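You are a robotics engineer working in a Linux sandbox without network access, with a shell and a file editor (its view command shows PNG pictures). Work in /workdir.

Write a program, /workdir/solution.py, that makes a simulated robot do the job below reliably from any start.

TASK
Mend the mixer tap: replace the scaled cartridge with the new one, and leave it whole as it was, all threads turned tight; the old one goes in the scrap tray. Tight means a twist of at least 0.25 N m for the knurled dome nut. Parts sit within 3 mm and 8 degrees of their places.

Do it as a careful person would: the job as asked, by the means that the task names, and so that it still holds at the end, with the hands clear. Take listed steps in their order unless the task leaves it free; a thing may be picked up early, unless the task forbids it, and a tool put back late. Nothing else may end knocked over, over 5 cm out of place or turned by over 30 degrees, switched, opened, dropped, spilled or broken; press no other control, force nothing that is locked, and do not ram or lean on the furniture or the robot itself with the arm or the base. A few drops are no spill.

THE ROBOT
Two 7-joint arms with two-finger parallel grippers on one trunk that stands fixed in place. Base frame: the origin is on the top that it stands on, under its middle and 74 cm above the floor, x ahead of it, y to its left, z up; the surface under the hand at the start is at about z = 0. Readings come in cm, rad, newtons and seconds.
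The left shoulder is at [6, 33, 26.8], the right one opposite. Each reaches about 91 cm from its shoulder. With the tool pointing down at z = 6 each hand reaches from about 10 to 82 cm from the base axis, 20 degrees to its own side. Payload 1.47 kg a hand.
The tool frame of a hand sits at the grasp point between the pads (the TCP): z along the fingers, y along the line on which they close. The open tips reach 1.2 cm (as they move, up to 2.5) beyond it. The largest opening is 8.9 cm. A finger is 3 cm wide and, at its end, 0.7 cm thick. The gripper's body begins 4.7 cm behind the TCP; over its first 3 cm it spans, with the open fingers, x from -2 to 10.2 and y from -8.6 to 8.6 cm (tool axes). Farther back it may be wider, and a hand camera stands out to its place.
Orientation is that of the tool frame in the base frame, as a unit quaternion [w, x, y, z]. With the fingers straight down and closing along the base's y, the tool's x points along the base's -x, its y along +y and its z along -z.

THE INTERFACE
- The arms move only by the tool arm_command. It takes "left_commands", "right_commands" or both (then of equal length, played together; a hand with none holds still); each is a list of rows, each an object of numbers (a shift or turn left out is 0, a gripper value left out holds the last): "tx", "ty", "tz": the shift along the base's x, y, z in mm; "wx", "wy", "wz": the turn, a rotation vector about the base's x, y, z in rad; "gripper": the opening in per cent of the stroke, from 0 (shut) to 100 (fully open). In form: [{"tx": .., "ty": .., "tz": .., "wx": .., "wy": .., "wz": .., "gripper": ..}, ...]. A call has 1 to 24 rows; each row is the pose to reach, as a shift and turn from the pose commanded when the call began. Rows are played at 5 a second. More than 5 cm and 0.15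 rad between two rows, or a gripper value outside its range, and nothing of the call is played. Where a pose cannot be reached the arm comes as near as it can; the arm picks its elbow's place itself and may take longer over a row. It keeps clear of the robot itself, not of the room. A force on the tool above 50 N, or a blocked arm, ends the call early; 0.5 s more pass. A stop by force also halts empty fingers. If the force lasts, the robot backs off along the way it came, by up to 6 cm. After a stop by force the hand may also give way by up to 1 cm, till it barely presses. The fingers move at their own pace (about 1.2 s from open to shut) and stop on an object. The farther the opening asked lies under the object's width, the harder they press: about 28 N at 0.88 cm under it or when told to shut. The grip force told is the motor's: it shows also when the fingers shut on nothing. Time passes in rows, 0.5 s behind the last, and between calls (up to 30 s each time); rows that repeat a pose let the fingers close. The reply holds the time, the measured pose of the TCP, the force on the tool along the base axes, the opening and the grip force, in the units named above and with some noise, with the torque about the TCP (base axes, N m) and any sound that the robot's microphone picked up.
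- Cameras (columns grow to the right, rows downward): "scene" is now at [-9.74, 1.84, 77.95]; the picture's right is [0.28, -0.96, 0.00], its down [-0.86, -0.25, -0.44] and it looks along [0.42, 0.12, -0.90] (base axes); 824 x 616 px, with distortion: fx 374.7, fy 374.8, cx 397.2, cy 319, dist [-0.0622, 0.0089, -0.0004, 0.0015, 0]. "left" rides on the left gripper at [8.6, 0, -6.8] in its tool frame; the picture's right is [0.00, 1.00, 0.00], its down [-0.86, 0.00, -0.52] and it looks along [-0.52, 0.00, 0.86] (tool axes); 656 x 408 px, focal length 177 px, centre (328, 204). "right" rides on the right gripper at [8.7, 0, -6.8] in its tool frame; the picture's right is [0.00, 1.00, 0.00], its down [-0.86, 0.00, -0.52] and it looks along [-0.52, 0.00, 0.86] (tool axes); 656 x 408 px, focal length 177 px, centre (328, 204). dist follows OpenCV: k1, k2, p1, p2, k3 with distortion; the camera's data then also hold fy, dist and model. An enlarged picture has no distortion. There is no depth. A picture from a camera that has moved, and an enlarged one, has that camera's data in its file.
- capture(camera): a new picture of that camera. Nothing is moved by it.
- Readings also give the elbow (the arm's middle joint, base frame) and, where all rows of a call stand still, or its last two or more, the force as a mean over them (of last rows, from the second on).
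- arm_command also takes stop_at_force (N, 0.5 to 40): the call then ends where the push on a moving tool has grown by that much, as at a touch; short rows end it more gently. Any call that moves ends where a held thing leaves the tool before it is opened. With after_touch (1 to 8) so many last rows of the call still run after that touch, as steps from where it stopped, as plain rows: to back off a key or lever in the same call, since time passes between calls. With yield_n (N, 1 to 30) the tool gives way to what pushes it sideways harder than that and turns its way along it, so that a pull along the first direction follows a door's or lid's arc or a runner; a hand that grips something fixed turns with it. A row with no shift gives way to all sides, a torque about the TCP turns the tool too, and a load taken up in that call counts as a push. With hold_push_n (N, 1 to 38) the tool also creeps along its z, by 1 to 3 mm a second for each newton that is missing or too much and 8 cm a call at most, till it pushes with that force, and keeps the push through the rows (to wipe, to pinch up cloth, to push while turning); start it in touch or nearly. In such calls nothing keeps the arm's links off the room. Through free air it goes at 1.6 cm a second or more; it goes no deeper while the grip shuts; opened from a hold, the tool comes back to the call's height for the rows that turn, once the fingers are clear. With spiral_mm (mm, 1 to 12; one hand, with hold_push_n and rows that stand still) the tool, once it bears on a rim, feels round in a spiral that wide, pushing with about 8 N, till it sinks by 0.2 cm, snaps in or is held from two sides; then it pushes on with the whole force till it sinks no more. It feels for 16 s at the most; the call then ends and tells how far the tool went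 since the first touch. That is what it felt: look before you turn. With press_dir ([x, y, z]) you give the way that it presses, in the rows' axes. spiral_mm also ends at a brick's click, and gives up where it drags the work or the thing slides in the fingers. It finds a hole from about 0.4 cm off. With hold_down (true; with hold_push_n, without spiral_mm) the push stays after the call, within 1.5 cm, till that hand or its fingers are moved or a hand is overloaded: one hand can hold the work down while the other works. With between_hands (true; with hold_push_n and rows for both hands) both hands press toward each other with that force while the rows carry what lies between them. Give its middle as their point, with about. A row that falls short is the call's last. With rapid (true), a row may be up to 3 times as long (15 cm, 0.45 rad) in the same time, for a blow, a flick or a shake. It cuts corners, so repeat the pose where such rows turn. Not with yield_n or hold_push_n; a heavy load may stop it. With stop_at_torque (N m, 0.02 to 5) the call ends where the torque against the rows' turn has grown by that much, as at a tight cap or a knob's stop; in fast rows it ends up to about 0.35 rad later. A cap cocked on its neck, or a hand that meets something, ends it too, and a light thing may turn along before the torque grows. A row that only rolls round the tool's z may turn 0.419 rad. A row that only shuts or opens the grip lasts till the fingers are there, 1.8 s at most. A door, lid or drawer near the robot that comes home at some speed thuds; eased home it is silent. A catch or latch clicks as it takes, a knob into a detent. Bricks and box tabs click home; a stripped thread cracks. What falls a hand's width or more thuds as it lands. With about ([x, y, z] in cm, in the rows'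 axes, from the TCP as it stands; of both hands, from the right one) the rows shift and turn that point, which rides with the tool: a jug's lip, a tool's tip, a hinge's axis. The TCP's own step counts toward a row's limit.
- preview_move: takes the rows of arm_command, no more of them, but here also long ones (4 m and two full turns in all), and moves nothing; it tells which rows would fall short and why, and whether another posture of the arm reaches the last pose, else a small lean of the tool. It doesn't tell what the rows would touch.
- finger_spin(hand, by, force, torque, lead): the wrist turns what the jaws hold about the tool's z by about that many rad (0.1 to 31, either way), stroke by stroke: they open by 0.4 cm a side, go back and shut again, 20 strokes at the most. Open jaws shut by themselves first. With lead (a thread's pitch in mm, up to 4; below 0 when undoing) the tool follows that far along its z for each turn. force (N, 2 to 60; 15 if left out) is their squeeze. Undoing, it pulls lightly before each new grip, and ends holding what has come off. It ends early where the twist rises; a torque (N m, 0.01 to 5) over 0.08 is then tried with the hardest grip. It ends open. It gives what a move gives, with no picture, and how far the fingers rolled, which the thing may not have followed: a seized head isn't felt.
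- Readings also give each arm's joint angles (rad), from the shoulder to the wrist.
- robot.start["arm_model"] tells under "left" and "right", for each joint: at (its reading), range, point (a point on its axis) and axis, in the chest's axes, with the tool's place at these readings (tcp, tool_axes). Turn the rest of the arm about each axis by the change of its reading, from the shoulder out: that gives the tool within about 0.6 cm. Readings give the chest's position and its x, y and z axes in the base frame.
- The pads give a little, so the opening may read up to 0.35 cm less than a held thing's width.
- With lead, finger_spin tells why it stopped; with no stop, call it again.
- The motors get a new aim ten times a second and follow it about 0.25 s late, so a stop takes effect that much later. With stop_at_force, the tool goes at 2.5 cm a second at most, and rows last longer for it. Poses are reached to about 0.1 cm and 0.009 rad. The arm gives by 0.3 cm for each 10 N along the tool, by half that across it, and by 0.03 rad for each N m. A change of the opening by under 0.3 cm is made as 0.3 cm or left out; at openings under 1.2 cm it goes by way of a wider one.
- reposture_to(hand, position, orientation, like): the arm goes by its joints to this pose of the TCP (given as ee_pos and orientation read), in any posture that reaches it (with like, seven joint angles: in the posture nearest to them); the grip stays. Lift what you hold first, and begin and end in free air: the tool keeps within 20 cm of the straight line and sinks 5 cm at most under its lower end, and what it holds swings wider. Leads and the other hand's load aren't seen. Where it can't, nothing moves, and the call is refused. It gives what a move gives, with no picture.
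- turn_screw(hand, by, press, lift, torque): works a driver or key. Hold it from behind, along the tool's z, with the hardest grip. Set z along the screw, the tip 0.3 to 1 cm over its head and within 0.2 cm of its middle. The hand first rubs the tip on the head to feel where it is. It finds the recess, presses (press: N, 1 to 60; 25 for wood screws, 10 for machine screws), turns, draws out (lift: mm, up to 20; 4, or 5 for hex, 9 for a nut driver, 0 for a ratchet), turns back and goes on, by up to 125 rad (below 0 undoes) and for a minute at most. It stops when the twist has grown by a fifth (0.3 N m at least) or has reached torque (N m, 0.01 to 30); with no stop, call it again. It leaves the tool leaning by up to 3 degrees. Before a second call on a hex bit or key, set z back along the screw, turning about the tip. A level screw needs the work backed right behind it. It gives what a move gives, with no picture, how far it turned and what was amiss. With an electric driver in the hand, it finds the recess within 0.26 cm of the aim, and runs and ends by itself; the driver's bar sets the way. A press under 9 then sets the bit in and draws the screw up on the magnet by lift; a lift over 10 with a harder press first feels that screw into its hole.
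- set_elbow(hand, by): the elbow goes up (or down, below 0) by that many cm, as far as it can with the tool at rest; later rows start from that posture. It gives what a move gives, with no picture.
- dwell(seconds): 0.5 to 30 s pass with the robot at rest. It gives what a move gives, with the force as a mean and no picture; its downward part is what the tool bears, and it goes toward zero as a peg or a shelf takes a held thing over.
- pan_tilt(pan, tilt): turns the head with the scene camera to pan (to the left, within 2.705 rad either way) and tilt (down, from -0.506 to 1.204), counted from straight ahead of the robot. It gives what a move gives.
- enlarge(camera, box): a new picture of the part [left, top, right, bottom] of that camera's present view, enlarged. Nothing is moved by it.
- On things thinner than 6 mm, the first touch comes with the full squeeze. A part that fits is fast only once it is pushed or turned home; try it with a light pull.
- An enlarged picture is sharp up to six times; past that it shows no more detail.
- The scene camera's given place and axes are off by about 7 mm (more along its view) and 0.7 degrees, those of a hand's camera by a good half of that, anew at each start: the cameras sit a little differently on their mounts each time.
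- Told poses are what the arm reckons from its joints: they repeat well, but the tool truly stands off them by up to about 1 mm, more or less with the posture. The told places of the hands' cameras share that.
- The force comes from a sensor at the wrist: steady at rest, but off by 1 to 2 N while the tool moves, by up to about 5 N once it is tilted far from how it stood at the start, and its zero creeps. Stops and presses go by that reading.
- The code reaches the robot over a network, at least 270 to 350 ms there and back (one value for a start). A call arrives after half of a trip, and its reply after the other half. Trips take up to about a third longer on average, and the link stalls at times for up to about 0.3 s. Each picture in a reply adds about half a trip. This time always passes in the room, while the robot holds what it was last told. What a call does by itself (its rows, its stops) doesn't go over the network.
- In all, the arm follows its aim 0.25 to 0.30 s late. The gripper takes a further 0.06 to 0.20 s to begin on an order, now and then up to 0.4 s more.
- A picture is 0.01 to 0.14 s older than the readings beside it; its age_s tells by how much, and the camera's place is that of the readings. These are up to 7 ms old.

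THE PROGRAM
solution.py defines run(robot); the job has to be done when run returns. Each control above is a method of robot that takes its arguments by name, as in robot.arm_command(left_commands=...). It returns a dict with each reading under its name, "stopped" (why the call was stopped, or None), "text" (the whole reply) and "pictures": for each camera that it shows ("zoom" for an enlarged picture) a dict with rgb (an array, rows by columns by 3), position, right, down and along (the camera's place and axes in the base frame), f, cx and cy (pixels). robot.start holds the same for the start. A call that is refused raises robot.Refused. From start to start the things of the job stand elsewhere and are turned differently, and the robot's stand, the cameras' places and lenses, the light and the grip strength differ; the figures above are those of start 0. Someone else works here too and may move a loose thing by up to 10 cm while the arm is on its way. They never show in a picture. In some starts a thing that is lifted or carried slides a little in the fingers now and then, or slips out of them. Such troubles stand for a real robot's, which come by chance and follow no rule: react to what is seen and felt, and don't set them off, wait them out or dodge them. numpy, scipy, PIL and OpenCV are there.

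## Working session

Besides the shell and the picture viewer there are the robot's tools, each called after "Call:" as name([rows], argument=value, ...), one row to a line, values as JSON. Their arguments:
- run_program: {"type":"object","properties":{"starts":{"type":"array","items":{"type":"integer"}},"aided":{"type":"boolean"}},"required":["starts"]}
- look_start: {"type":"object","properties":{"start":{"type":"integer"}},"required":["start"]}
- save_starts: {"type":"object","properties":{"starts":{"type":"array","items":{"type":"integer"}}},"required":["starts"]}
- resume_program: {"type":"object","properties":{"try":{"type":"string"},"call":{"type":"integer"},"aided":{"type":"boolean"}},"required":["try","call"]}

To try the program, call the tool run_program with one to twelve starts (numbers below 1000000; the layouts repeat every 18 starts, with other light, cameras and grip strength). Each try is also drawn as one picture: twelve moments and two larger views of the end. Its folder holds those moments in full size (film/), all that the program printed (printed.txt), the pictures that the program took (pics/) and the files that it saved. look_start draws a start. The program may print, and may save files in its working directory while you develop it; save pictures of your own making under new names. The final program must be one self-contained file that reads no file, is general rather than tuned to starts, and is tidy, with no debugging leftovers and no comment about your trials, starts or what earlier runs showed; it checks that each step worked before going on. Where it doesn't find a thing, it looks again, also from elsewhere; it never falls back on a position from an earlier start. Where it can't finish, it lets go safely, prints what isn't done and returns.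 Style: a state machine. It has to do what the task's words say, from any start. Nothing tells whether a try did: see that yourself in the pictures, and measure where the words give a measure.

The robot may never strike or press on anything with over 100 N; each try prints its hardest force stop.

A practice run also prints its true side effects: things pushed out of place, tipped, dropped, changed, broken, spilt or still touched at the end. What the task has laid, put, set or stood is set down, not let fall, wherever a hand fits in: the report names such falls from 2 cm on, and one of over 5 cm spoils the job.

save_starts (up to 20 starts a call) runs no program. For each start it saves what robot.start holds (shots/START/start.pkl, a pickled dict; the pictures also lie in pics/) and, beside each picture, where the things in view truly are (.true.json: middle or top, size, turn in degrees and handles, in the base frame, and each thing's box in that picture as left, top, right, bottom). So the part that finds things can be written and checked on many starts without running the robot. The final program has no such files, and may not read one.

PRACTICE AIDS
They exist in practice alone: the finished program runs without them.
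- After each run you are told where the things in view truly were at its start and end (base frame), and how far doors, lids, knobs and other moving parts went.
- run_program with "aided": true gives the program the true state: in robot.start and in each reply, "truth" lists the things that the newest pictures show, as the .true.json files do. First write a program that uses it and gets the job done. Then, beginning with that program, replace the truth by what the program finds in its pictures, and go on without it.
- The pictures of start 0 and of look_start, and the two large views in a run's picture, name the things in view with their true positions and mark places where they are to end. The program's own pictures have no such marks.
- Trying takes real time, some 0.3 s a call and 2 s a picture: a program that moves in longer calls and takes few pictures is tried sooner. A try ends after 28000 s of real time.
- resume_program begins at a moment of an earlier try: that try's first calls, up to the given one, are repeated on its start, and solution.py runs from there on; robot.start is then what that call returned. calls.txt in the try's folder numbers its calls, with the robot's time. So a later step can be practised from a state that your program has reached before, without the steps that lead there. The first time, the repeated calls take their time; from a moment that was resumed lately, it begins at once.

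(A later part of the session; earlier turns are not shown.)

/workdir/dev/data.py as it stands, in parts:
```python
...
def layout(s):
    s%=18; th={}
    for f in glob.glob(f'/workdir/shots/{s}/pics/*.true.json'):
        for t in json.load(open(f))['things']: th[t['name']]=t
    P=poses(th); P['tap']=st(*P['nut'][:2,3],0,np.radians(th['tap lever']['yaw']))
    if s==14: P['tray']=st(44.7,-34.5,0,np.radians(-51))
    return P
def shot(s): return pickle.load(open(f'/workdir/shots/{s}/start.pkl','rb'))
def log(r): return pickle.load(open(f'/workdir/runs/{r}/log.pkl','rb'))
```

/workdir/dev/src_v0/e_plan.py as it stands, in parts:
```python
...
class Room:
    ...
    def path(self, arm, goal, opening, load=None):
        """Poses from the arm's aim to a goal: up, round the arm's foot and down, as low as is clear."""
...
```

```bash
cd /workdir; cat dev/data.py dev/vis.py dev/f1.py dev/cal0.py dev/dims.py dev/lm.py dev/tab.py; grep -n "class Mat" -A60 dev/src_v0/d_vision.py; cat dev/src_v0/c_parts.py; nproc; free -g
```

```text
# datasets for offline checks
import json,pickle,glob,sys,os,numpy as np
def load(*names):
    g={}
    for n in names: exec(compile(open(f'/workdir/src/{n}.py').read(),n,'exec'),g)
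    return g
TN={'lever':'tap lever','nut':'knurled dome nut','old':'scaled cartridge','new':'new cartridge','tray':'scrap tray','leaflet':'leaflet'}
def st(x,y,z,yaw):
    c,s=np.cos(yaw),np.sin(yaw); return np.array([[c,-s,0,x],[s,c,0,y],[0,0,1,z],[0,0,0,1.]])
def poses(raw):
    out={}
    for k,n in TN.items():
        if n in raw:
            t=raw[n]; P=st(*t['centre'][:2],t['foot_top_z'][0],np.radians(t['yaw']))
            if k=='lever': P=P@st(0,3.45,0,0)
            out[k]=P
    return out
TRAYS={4:None}
def layout(s):
    s%=18; th={}
    for f in glob.glob(f'/workdir/shots/{s}/pics/*.true.json'):
        for t in json.load(open(f))['things']: th[t['name']]=t
    P=poses(th); P['tap']=st(*P['nut'][:2,3],0,np.radians(th['tap lever']['yaw']))
    if s==14: P['tray']=st(44.7,-34.5,0,np.radians(-51))
    return P
def shot(s): return pickle.load(open(f'/workdir/shots/{s}/start.pkl','rb'))
def log(r): return pickle.load(open(f'/workdir/runs/{r}/log.pkl','rb'))
import sys; sys.path.insert(0,'/workdir/dev')
from data import *
globals().update(load('a_geom','b_arm','c_parts','d_vision'))
np.set_printoptions(precision=2,suppress=True,linewidth=190,legacy='1.25')
def tool_of(now,side='right'):
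    P=shift(*now[side+'_ee_pos']); P[:3,:3]=Rotation.from_quat(np.roll(now[side+'_orientation'],-1)).as_matrix(); return P
def ball_hides(balls,eye,points):
    d=points-eye; c=balls[:,:3]-eye; t=np.clip(d@c.T/(d*d).sum(1)[:,None],0,1)
    return (((t[...,None]*d[:,None]-c)**2).sum(-1)<balls[:,3]**2).any(1)
def hider(things):
    def hidden(view,pts):
        h=ball_hides(view.robot,view.eye,pts)
        for n,P in things.items(): h|=SHAPES[n].hides(carry(inverse(P),view.eye),carry(inverse(P),pts))
        return h
    return hidden
def draw(view,items,hidden=lambda v,p:np.zeros(len(p),bool),k=1.0,text=''):
    im=cv2.resize(np.ascontiguousarray(view.rgb[...,::-1]),None,fx=k,fy=k,interpolation=cv2.INTER_CUBIC)
    for n,P in items:
        sh=SHAPES[n] if isinstance(n,str) else n
        p,t=sh.edges(carry(inverse(P),view.eye)); p=carry(P,p); t=t@P[:3,:3].T
        if not len(p): continue
        ok=~hidden(view,p)
        for u in view.project(p[ok]): cv2.circle(im,tuple(np.round(((u+.5)*k-.5)*16).astype(int).clip(-30000,30000)),int(16*1.2),(0,255,255),-1,cv2.LINE_AA,4)
    cv2.putText(im,text,(3,13),cv2.FONT_HERSHEY_SIMPLEX,0.45,(255,0,255),1)
    return im
def sheet(ims,cols,out='/workdir/dev/m.png',w=None):
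    w=w or ims[0].shape[1]; ims=[cv2.resize(i,(w,int(w*i.shape[0]/i.shape[1])),interpolation=cv2.INTER_AREA) for i in ims]
    h=max(i.shape[0] for i in ims); ims=[np.pad(i,((0,h-i.shape[0]),(0,0),(0,0))) for i in ims]
    while len(ims)%cols: ims.append(np.zeros_like(ims[0]))
    cv2.imwrite(out,np.vstack([np.hstack(ims[k:k+cols]) for k in range(0,len(ims),cols)]))
from vis import *
import time
cal=pickle.load(open('/workdir/dev/cal0.pkl','rb')); rng=np.random.default_rng(1); ims=[]
for r,(C,T) in cal.items():
    for i,e in enumerate(log(r)):
        w=e['tag'].split()
        if w[0] not in('hover','put','lifted','over','carried','gripped','mounted'): continue
        n=w[1]; tr=poses(e['truth'])
        if n not in tr: continue
        tool=tool_of(e['now']); v=View(e['pic'],C,moved_balls(tool,finger_balls(e['now']['right_grip_width'])))
        P=tr[n]; things={k:p for k,p in tr.items() if k not in(n,'tray')}; things['tap']=T; h=hider(things)
        if w[0] in('hover','put','mounted'):
            fr=None; sp=np.array([.4,.4,.03,0,0,0 if n=='nut' else .1]); 
            if P[2,3]>5: sp=np.array([.1,.1,.3,0.02,0.02,0 if n=='nut' else .08])
            f0=shift(*carry(P,SHAPES[n].middle))
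        else: fr=f0=tool@shift(z=1.3); sp=np.array([.25,.04,.25,0.01,.08,.05 if n=='lever' else 0.0])
        out=[]; t0=time.time()
        for k in range(3):
            f=Fit(SHAPES[n],[v],moved(P,sp*rng.normal(size=6)*(k>0),f0),sp,h,fr); d=inverse(P)@f.pose
            out.append(f"{carry(f.pose,SHAPES[n].middle)-carry(P,SHAPES[n].middle)} {np.degrees(rotvec_of(d)).round(0)} {f.support:.2f}")
        print(r[4:],i,e['tag'],f.count,'|'.join(out),round((time.time()-t0)/3,2))
        if r==sys.argv[1] and w[0] in('hover','over','put'): ims.append(draw(v,[(n,f.pose)],h,text=e['tag']))
sheet(ims,3)
# calibrate logged runs with dots+bolts (blob based), for model measuring
import sys; sys.path.insert(0,'dev')
from data import *
globals().update(load('a_geom','b_arm','c_parts','d_vision'))
np.set_printoptions(precision=3,suppress=True,linewidth=170)
def blobs(mask,amin):
    n,lab,st,c=cv2.connectedComponentsWithStats(mask.astype(np.uint8))
    return [(c[i]+0.0,st[i]) for i in range(1,n) if st[i,4]>amin]
out={}
for r in ('013_start3','013_start14','014_start5','014_start10','014_start12'):
    T=layout(int(r.split('start')[1]))['tap']; obs=[]
    for e in log(r):
        if not e['tag'].startswith('tap'): continue
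        v=View(e['pic']); im=v.rgb.astype(float)
        if 'dots' in e['tag']:
            for k,(m,g) in enumerate((((im[...,0]>1.8*im[...,1])&(im[...,0]>90),[-.4,.4,15]),((im[...,2]>1.4*im[...,0])&(im[...,2]>im[...,0]+35),[.4,.4,15]))):
                u=v.project(carry(T,g)); b=min(blobs(m,300),key=lambda b:np.linalg.norm(b[0]-u)); obs.append((v,k,b[0]))
        else:
            g=im.mean(2)
            for k,(sx,sy) in enumerate(((1,1),(1,-1),(-1,1),(-1,-1))):
                u=v.project(carry(T,[sx*5.6,sy*4.6,1.3])); x0,y0=int(u[0])-25,int(u[1])-25
                if x0<0 or y0<0 or y0+50>408: continue
                w=g[y0:y0+50,x0:x0+50]; md=np.median(w)
                bs=[b for b in blobs(w>md+0.5*(w.max()-md),40) if b[1][0]>0 and b[1][1]>0 and b[1][0]+b[1][2]<50 and b[1][1]+b[1][3]<50 and b[1][4]>0.6*b[1][2]*b[1][3]]
                if len(bs)==1: obs.append((v,2+k,bs[0][0]+[x0,y0]))
    P=np.array([[-.4,.4,15.04],[.4,.4,15.04],[5.6,4.6,1.3],[5.6,-4.6,1.3],[-5.6,4.6,1.3],[-5.6,-4.6,1.3]])
    def res(x):
        C=shift(*x[:3])@turn(*x[3:6]); Q=carry(T@standing(x[6],x[7],0,x[8]),P); o=[]
        for v,k,u in obs:
            v.correct(C); o.append((v.project(Q[k])-u)/v.focal*np.linalg.norm(v.eye-Q[k])*10)
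        return np.concatenate(o+[[x[8]*300]])
    f=least_squares(res,np.zeros(9),loss='soft_l1',f_scale=.1); x=f.x
    print(r,len(obs),x,'rms mm',np.sqrt((f.fun**2).mean()).round(2))
    out[r]=(shift(*x[:3])@turn(*x[3:6]),T@standing(x[6],x[7],0,x[8]))
pickle.dump(out,open('dev/cal0.pkl','wb'))
from vis import *
import scipy.sparse as sp_
cal=pickle.load(open('/workdir/dev/cal0.pkl','rb'))
def groups(sh,pts):
    # group id of each traced point: index of crease, or 100+barrel
    ids=[]
    for k,line in enumerate(sh.creases):
        ids+= [k]*len(Shape(sh.solids[:1],[line],spacing=sh.spacing).points)
    ids=np.array(ids); d=np.linalg.norm(pts[:,None]-sh.points,axis=2); g=ids[d.argmin(1)]
    for i in np.where(d.min(1)>1e-6)[0]: g[i]=100+np.argmin([abs(np.hypot(*pts[i,:2])-b[0]) for b in sh.barrels])
    return g
for names in (('lever',),('nut',),('old','new')):
    rows=[]; nv=0
    for r,(C,T) in cal.items():
        for i,e in enumerate(log(r)):
            w=e['tag'].split()
            if w[0]=='tap' and names==('lever',): w=['hover','lever']
            if w[0] not in('hover','put','lifted','over','carried','gripped','mounted') or w[1] not in names: continue
            n=w[1]; tr=poses(e['truth'])
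            if n not in tr or e['truth'][TN[n]]['tilt']>0 or (r=='014_start12' and i>50): continue
            tool=tool_of(e['now']); v=View(e['pic'],C,moved_balls(tool,finger_balls(e['now']['right_grip_width'])))
            P=tr[n]; things={k:p for k,p in tr.items() if k not in(n,'tray')}; things['tap']=T; h=hider(things)
            P=shift(*(T-layout(int(r.split('start')[1]))['tap'])[:3,3])@P
            if n=='lever': P=P@shift(y=-0.03)
            f=Fit(SHAPES[n],[v],P,np.array([.15,.15,.1,0,0,0.01]),h)
            if f.support<.6: continue
            t=f.traces[0]; off,wt=t.nearest(np.zeros(len(t.points)),0.05)
            base=t.offsets(f.pose); d0=place_of(f.pose)-place_of(P)
            def rate(dp): return ((v.project(carry(f.pose,t.points+1e-3*dp))-t.pixels)*t.normals).sum(1)/1e-3/t.scale
            g=groups(SHAPES[n],t.points); p=t.points
            cen=np.zeros((len(p),3))
            if n=='lever': cen[g==2]=[-.4,.4,0]; cen[g==3]=[.4,.4,0]
            rad=unit((p-cen)*[1,1,0]); sx=np.sign(p)*[1,0,0]; sy=np.sign(p)*[0,1,0]
            B=np.c_[rate(rad),rate(sx),rate(sy),rate(0*p+[0,0,1])]
            Jp=np.column_stack([rate(0*p+f.pose[k,:3]) for k in range(3)])
            rows.append((g,B,Jp,off/t.scale,wt,d0))
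    G=sorted(set(np.concatenate([r[0] for r in rows]))); sh=SHAPES[names[0]]
    isring=lambda k: k>=100 or len(sh.creases[k])>10
    N=4*len(G)+3*len(rows); x=np.zeros(N)
    for it in range(8):
        H=np.zeros((N,N)); b=np.zeros(N)
        for k,gk in enumerate(G):
            s=[.1,1e-4,1e-4,.15] if isring(gk) else [1e-4,.1,.1,.15]
            if names==('lever',) and gk in(2,3): s=[.1,.05,.05,.1]
            H[range(4*k,4*k+4),range(4*k,4*k+4)]+=np.array(s)**-2.
        for j,(g,B,Jp,o,wt,d0) in enumerate(rows):
            A=np.zeros((len(g),N)); gi=np.searchsorted(G,g); c=4*len(G)+3*j
            for q in range(4): A[np.arange(len(g)),4*gi+q]=B[:,q]
            A[:,c:c+3]=Jp; res=o-A@x; W=wt**2/.03**2/(1+(res/.02)**2*(it>0))
            H+=A.T@(W[:,None]*A); b+=A.T@(W*o)
            H[range(c,c+3),range(c,c+3)]+=np.array([.07,.07,.04])**-2.; b[c:c+3]-=d0/np.array([.07,.07,.04])**2
        x=np.linalg.solve(H,b)
    print(names,len(rows),'pose resid',np.mean([r[5]+x[4*len(G)+3*j:][:3] for j,r in enumerate(rows)],0))
    for k,gk in enumerate(G):
        ws=np.concatenate([r[4][r[0]==gk] for r in rows])
        print('  ',gk,sh.barrels[gk-100] if gk>=100 else np.array(sh.creases[gk][0],float),x[4*k:4*k+4].round(3).tolist(),'n',len(ws),'w',ws.mean().round(2))
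# montage of log entries: lm.py out cols width run:idx,idx ...
import sys,pickle,cv2,numpy as np
out,cols,w=sys.argv[1],int(sys.argv[2]),int(sys.argv[3]); ims=[]
for a in sys.argv[4:]:
    r,ix=a.split(':'); log=pickle.load(open(f'runs/{r}/log.pkl','rb'))
    sel=[int(k) for k in ix.split(',')] if ix[0].isdigit() else [i for i,e in enumerate(log) if any(x in e['tag'] for x in ix.split(','))]
    for k in sel:
        i=np.ascontiguousarray(log[k]['pic']['rgb'][...,::-1]); i=cv2.resize(i,(w,int(w*i.shape[0]/i.shape[1])),interpolation=cv2.INTER_AREA if i.shape[1]>w else cv2.INTER_CUBIC)
        cv2.putText(i,f"{r} {k} {log[k]['tag']}",(3,12),cv2.FONT_HERSHEY_SIMPLEX,0.42,(0,255,255),1); ims.append(i)
h=max(i.shape[0] for i in ims); ims=[np.pad(i,((0,h-i.shape[0]),(0,0),(0,0))) for i in ims]
while len(ims)%cols: ims.append(np.zeros_like(ims[0]))
cv2.imwrite(out,np.vstack([np.hstack(ims[k:k+cols]) for k in range(0,len(ims),cols)]))
import json,pickle,glob,cv2,numpy as np
for s in range(18):
    th={}
    for f in glob.glob(f'shots/{s}/pics/*.true.json'):
        for t in json.load(open(f))['things']: th[t['name']]=t
    d=pickle.load(open(f'shots/{s}/start.pkl','rb'))
    print(s,'L',d['left_ee_pos'],'R',d['right_ee_pos'],d['head pan, tilt'],d['chest position'])
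    for n,t in th.items():
        if n!='scrap': print('   ',n,t.get('centre'),t['size'],t['yaw'])
for c in ['scene','left','right']:
    ims=[cv2.imread(f'shots/{s}/pics/000_{c}.png') for s in range(18)]
    for k in range(3):
        sub=ims[k*6:k*6+6]
        sub=[cv2.resize(i,(660,int(660*i.shape[0]/i.shape[1]))) for i in sub]
        cv2.imwrite(f'dev/sheet_{c}_{k}.png',np.vstack([np.hstack(sub[:3]),np.hstack(sub[3:])]))
55:class Mat:
56-    """A map of where the table's green mat has been seen."""
57-
58-    CELL, LOW, HIGH = 0.5, np.array([-20.0, -95.0]), np.array([100.0, 95.0])
59-
60-    def __init__(self):
61-        xs, ys = (np.arange(low, high, self.CELL) for low, high in zip(self.LOW, self.HIGH))
62-        self.points = np.stack(np.meshgrid(xs, ys, [0.0], indexing="ij"), -1)[:, :, 0]
63-        self.seen = np.zeros(self.points.shape[:2], bool)
64-        bearings = np.radians(np.arange(-45, 46, 15))
65-        self.ahead = np.c_[np.cos(bearings), np.sin(bearings), 0 * bearings]
66-
67-    def add(self, views):
68-        for view in views:
69-            pixels = view.project(self.points)
70-            green = (view.sample(green_of(view.rgb).astype(np.float32), pixels) > 0.9) & view.shows(pixels, 3)
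71-            self.seen |= ndimage.binary_opening(green, iterations=4)
72-        labels, count = ndimage.label(self.seen)
73-        table = labels == 1 + np.argmax(np.bincount(labels.ravel(), minlength=2)[1:])
74-        self.limits = (self.points[table] @ self.ahead.T).max(0)
75-        hull = cv2.convexHull(np.argwhere(table)[:, ::-1].astype(np.int32))
76-        inside = cv2.fillConvexPoly(np.zeros(table.shape, np.uint8), hull, 1)
77-        self.depth = ndimage.distance_transform_edt(np.pad(inside, 1))[1:-1, 1:-1] * self.CELL
78-
79-    def room_ahead(self, points):
80-        return (self.limits - points @ self.ahead.T).min(1)
81-
82-    def margin(self, x, y):
83-        """How far points lie inside the mat's edge."""
84-        i, j = (np.clip(np.round((v - low) / self.CELL), 0, size - 1).astype(int)
85-                for v, low, size in zip((x, y), self.LOW, self.depth.shape))
86-        return self.depth[i, j]


# ---------------------------------------------------------------- the things of the job

CARTRIDGE = [lathe((1.75, 0), (1.75, 3.2)), lathe((1.1, 3.2), (1.1, 4.3)), block((-0.5, 0.5), (-0.5, 0.5), (4.3, 6.5)),
             block((-2.0, 2.0), (-0.25, 0.25), (2.6, 3.2))]
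SOLIDS = {
    "tap": [block((-7, 7), (-6, 6), (0, 1.0)), lathe((2.5, 1.0), (2.5, 9.6)), lathe((2.0, 9.6), (2.0, 10.7)),
            beam((-2, 1.6, 4.0, 8.0), (-13, 1.6, 5.0, 8.0))],
    "lever": [lathe((1.9, 0), (1.9, 2.2), (1.7, 2.6)), beam((-1.2, 1.0, 2.0, 2.65), (-8.8, 0.9, 2.9, 3.4))],
    "nut": [lathe((2.6, 0), (2.6, 1.7), (2.3, 2.2), (1.2, 2.6))],
    "old": CARTRIDGE,
    "new": CARTRIDGE,
    "tray": [block((-6.5, 6.5), (-5.5, 5.5), (0, 3.0))],
    "leaflet": [Solid([(x, y, z) for x in (-21, 21) for y, z in ((-9.65, 0), (5.4, 26.5), (9.65, 0))])],
}
PARTS = ("lever", "nut", "old", "new")
NAMES = {"lever": "lever", "nut": "dome nut", "old": "scaled cartridge", "new": "new cartridge",
         "tap": "tap", "tray": "scrap tray", "leaflet": "leaflet"}
SEAT_HEIGHT = {"lever": 12.4, "nut": 9.6, "old": 7.7, "new": 7.7}
GRIP_WIDTH = {"lever": 3.8, "nut": 5.2, "old": 1.0, "new": 1.0}
GRIP_DEPTH = {"lever": 0.35, "nut": 0.35, "old": 4.5, "new": 4.5}
GRIP_YAWS = {"lever": np.radians([90, -90, 65, 115, -65, -115]), "nut": np.radians(np.arange(0, 360, 30)),
             "old": np.radians([90, -90, 0, 180]), "new": np.radians([90, -90, 0, 180])}
SYMMETRY = {"lever": [0.0], "nut": np.radians(np.arange(0, 360, 30)), "old": [0.0, np.pi], "new": [0.0, np.pi]}
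TRAY_FLOOR = 0.4
CAMERA_MAST = [block((-10, 8), (-2.5, 2.5), (7, 11)), lathe((5.5, 0), (5.5, 8)),
               Solid(np.r_[circle(2.5, 10) - [3, 0, 0], circle(3.0, 70) - [10, 0, 0]])]


def outline_balls(name):
    """Points that span a thing, as balls without a radius in its own frame."""
    points = np.vstack([solid.corners[::4 if len(solid.corners) > 16 else 1] for solid in SOLIDS[name]])
    if name == "lever":
        points = np.r_[points, [(x, y, 2.4) for x in (-1, 1) for y in (-3, -5, -7)]]
    return np.c_[points, np.zeros(len(points))]
2
               total        used        free      shared  buff/cache   available
Mem:               3           0           3           0           0           3
Swap:              0           0           0
```

```bash
cd /workdir; cd dev; python tab.py; ls ../runs ../shots/0 ../shots/0/pics; cat ../shots/0/pics/*scene.true.json | head -80
```

```text
../runs:
002_start1
003_start17
004_start3
005_start3
006_start3
007_start3
008_start3
009_start3
010_start3
011_start14
011_start3
012_start14
012_start3
013_start14
013_start3
014_start0
014_start10
014_start12
014_start5
015_start12

../shots/0:
pics
start.pkl

../shots/0/pics:
000_left.json
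000_left.png
000_left.true.json
000_right.json
000_right.png
000_right.true.json
000_scene.json
000_scene.png
000_scene.true.json
{"time_s": 0.0, "things": [{"name": "new cartridge", "centre": [13.0, 10.1, 3.3], "size": [4.0, 3.5, 6.5], "yaw": 11.0, "tilt": 0, "foot_top_z": [0.0, 6.5], "box": [385, 360, 403, 381]}, {"name": "knurled dome nut", "centre": [18.0, 25.0, 10.9], "size": [5.2, 5.2, 2.6], "yaw": 0.0, "tilt": 0, "foot_top_z": [9.6, 12.2], "box": [319, 313, 343, 327]}, {"name": "tap lever", "centre": [18.0, 21.5, 14.1], "size": [3.8, 10.7, 3.4], "yaw": 0.0, "tilt": 0, "foot_top_z": [12.4, 15.8], "box": [318, 295, 370, 319]}, {"name": "scrap", "top": [18.9, -10.4, 0.4], "size": [12.4, 10.4], "yaw": -65.0}, {"name": "leaflet", "centre": [39.6, 37.4, 13.3], "size": [42.0, 19.3, 26.5], "yaw": -75.0, "tilt": 0, "foot_top_z": [0.0, 26.5], "box": [213, 140, 406, 280]}, {"name": "scrap tray", "centre": [18.9, -10.4, 1.5], "size": [13.0, 11.0, 3.0], "yaw": -65.0, "tilt": 0, "foot_top_z": [0.0, 3.0], "box": [460, 342, 535, 403]}]}Traceback (most recent call last):
  File "/workdir/dev/tab.py", line 6, in <module>
    d=pickle.load(open(f'shots/{s}/start.pkl','rb'))
                  ~~~~^^^^^^^^^^^^^^^^^^^^^^^^^^^^^
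FileNotFoundError: [Errno 2] No such file or directory: 'shots/0/start.pkl'
```

View /workdir/dev/sheet_scene_0.png

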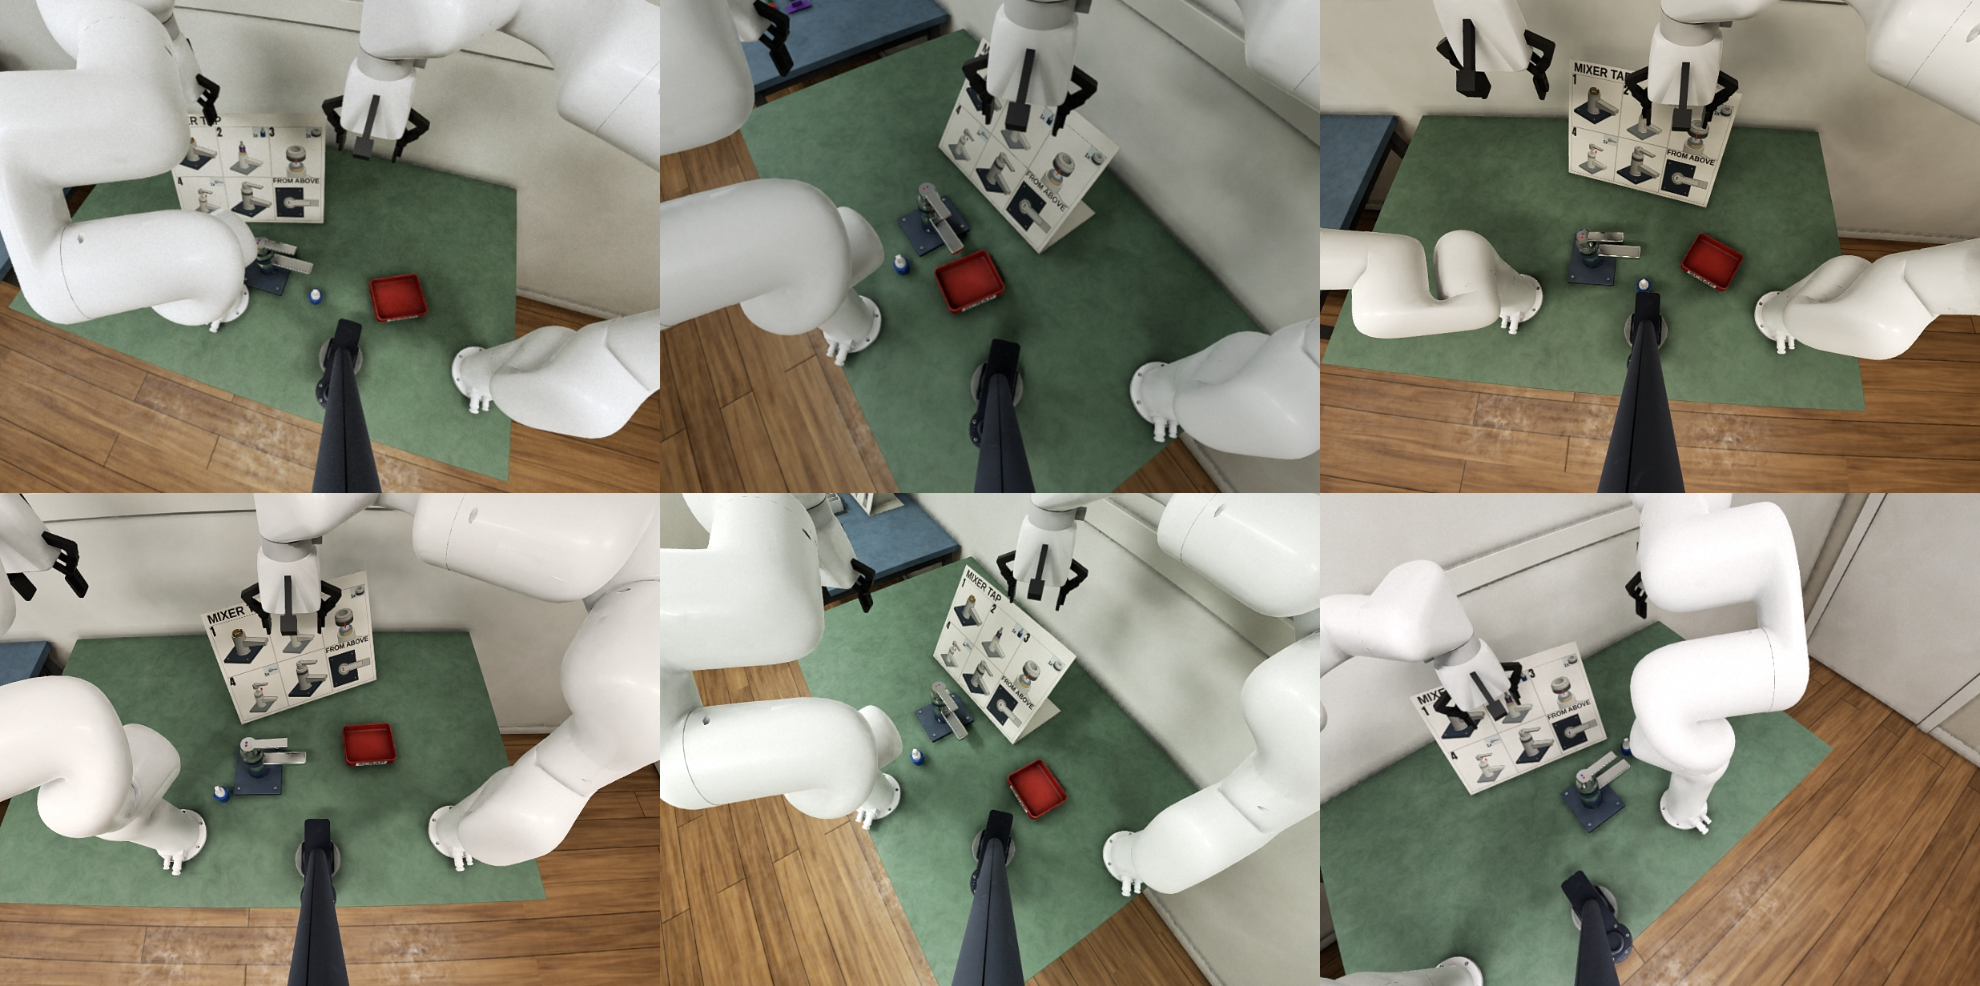

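```bash
cd /workdir; python - <<'E'
import sys; sys.path.insert(0,'dev')
from data import *
for s in range(18):
    L=layout(s); d=shot(s)
    f=lambda P:'(%.1f,%.1f,%d)'%(P[0,3],P[1,3],round(np.degrees(np.arctan2(P[1,0],P[0,0]))))
    print(s,' '.join(k+f(L[k]) for k in ('tap','new','tray','leaflet') if k in L),'L',d['left_ee_pos'],'R',d['right_ee_pos'],d['head pan, tilt'])
for i,e in enumerate(log('014_start12')): print(i,e['tag'],end='; ')
E
python dev/lm.py dev/m.png 4 480 014_start12:0,1,2,3,4,9,10,11,12,13,14,15,16,17,18,19,20,21,22,23
```

```text
0 tap(18.0,25.0,0) new(13.0,10.1,11) tray(18.9,-10.4,-65) leaflet(39.6,37.4,-75) L [32.55, 42.36, 35.65] R [31.62, 5.48, 37.34] [0.286, 1.121]
1 tap(33.9,22.6,-45) new(21.1,26.3,-143) tray(20.8,10.5,-53) leaflet(52.7,6.1,-130) L [31.43, 45.19, 43.54] R [31.68, 4.61, 40.13] [0.215, 1.103]
2 tap(18.0,15.0,0) new(11.0,1.2,122) tray(18.8,-15.9,-118) leaflet(49.8,3.4,-103) L [31.1, 23.79, 42.32] R [31.97, -2.88, 36.67] [0.063, 1.201]
3 tap(23.0,15.0,0) new(15.7,23.6,-70) tray(29.2,-13.9,-87) leaflet(53.1,4.7,-69) L [38.78, 44.21, 43.63] R [38.98, 3.91, 33.75] [-0.005, 1.117]
4 tap(33.9,22.6,-45) new(18.6,25.5,-87) leaflet(50.4,11.0,-129) L [34.68, 39.99, 37.27] R [46.18, 2.82, 35.59] [0.236, 1.124]
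5 tap(23.0,-15.0,0) new(29.5,-32.1,-7) tray(17.2,-47.9,-92) leaflet(50.8,-11.6,-102) L [38.64, -6.29, 31.36] R [37.42, -48.87, 37.59] [-0.689, 1.014]
6 tap(19.8,-8.5,45) new(30.7,-1.2,9) tray(49.8,-26.6,-67) leaflet(48.1,4.2,-50) L [39.15, -1.62, 36.78] R [35.73, -29.39, 34.89] [-0.229, 1.016]
7 tap(33.9,22.6,-45) new(18.0,14.4,73) tray(23.7,-0.5,160) leaflet(56.4,12.6,-118) L [34.75, 53.75, 36.06] R [31.65, 4.92, 37.89] [0.052, 1.115]
8 tap(33.9,22.6,-45) new(23.6,12.4,-132) tray(25.1,-2.2,-51) leaflet(60.5,14.3,-116) L [34.59, 47.84, 41.93] R [39.17, 0.73, 38.07] [0.066, 1.051]
9 tap(34.0,-22.6,45) new(46.5,-27.2,-11) leaflet(50.9,5.7,-37) L [39.1, -1.68, 40.44] R [30.25, -40.51, 41.7] [-0.517, 0.909]
10 tap(18.0,10.0,0) new(11.0,1.0,-133) tray(24.3,-12.0,-140) leaflet(51.4,10.8,-100) L [31.78, 22.92, 40.97] R [38.72, -5.55, 33.52] [0.063, 1.077]
11 tap(34.0,-22.6,45) new(48.5,-52.0,-138) tray(55.0,-33.9,-28) leaflet(49.9,-0.1,-47) L [39.12, -1.61, 36.78] R [37.09, -52.0, 37.39] [-0.44, 0.911]
12 tap(23.0,-5.0,0) new(27.8,-19.1,55) tray(20.8,-38.7,-105) leaflet(49.8,0.8,-92) L [38.99, -3.87, 31.33] R [35.31, -53.44, 37.72] [-0.41, 1.094]
13 tap(19.8,-8.5,45) new(20.2,-29.8,-167) tray(36.3,-39.7,-79) leaflet(36.8,6.1,-25) L [31.71, -4.74, 38.49] R [36.86, -40.64, 39.12] [-0.567, 1.051]
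14 tap(26.9,-15.5,45) new(18.5,-40.4,101) tray(44.7,-34.5,-51) leaflet(49.5,-8.0,-38) L [46.22, -1.18, 35.18] R [35.37, -50.23, 42.68] [-0.445, 1.011]
15 tap(26.9,22.6,-45) new(13.2,18.5,-140) leaflet(48.8,11.6,-126) L [32.09, 37.07, 37.1] R [31.86, 3.51, 43.36] [-0.012, 1.199]
16 tap(26.9,15.6,-45) new(3.1,14.3,132) tray(12.5,-4.6,-130) leaflet(52.8,0.1,-150) L [44.28, 46.08, 33.91] R [38.56, 6.82, 35.42] [0.052, 1.21]
17 tap(18.0,10.0,0) new(22.4,-5.2,-21) tray(23.5,-18.8,-57) leaflet(49.2,2.0,-94) L [35.06, 17.47, 33.5] R [36.14, -15.13, 42.29] [-0.021, 1.176]
0 survey; 1 survey; 2 survey; 3 tap plate; 4 tap dots; 5 tap plate; 6 tap dots; 7 tap plate; 8 tap dots; 9 wide lever; 10 hover lever; 11 gripped lever; 12 lifted lever; 13 carried lever; 14 wide carried lever; 15 put lever; 16 wide nut; 17 hover nut; 18 gripped nut; 19 undone nut; 20 lifted nut; 21 carried nut; 22 wide carried nut; 23 put nut; 24 wide old; 25 hover old; 26 gripped old; 27 lifted old; 28 carried old; 29 wide carried old; 30 put old; 31 wide new; 32 hover new; 33 gripped new; 34 lifted new; 35 over new; 36 seated new; 37 mounted new; 38 wide nut; 39 hover nut; 40 gripped nut; 41 lifted nut; 42 over nut; 43 spun; 44 spun; 45 mounted nut; 46 wide lever; 47 hover lever; 48 gripped lever; 49 lifted lever; 50 over lever; 51 seated lever; 52 mounted lever; 
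```

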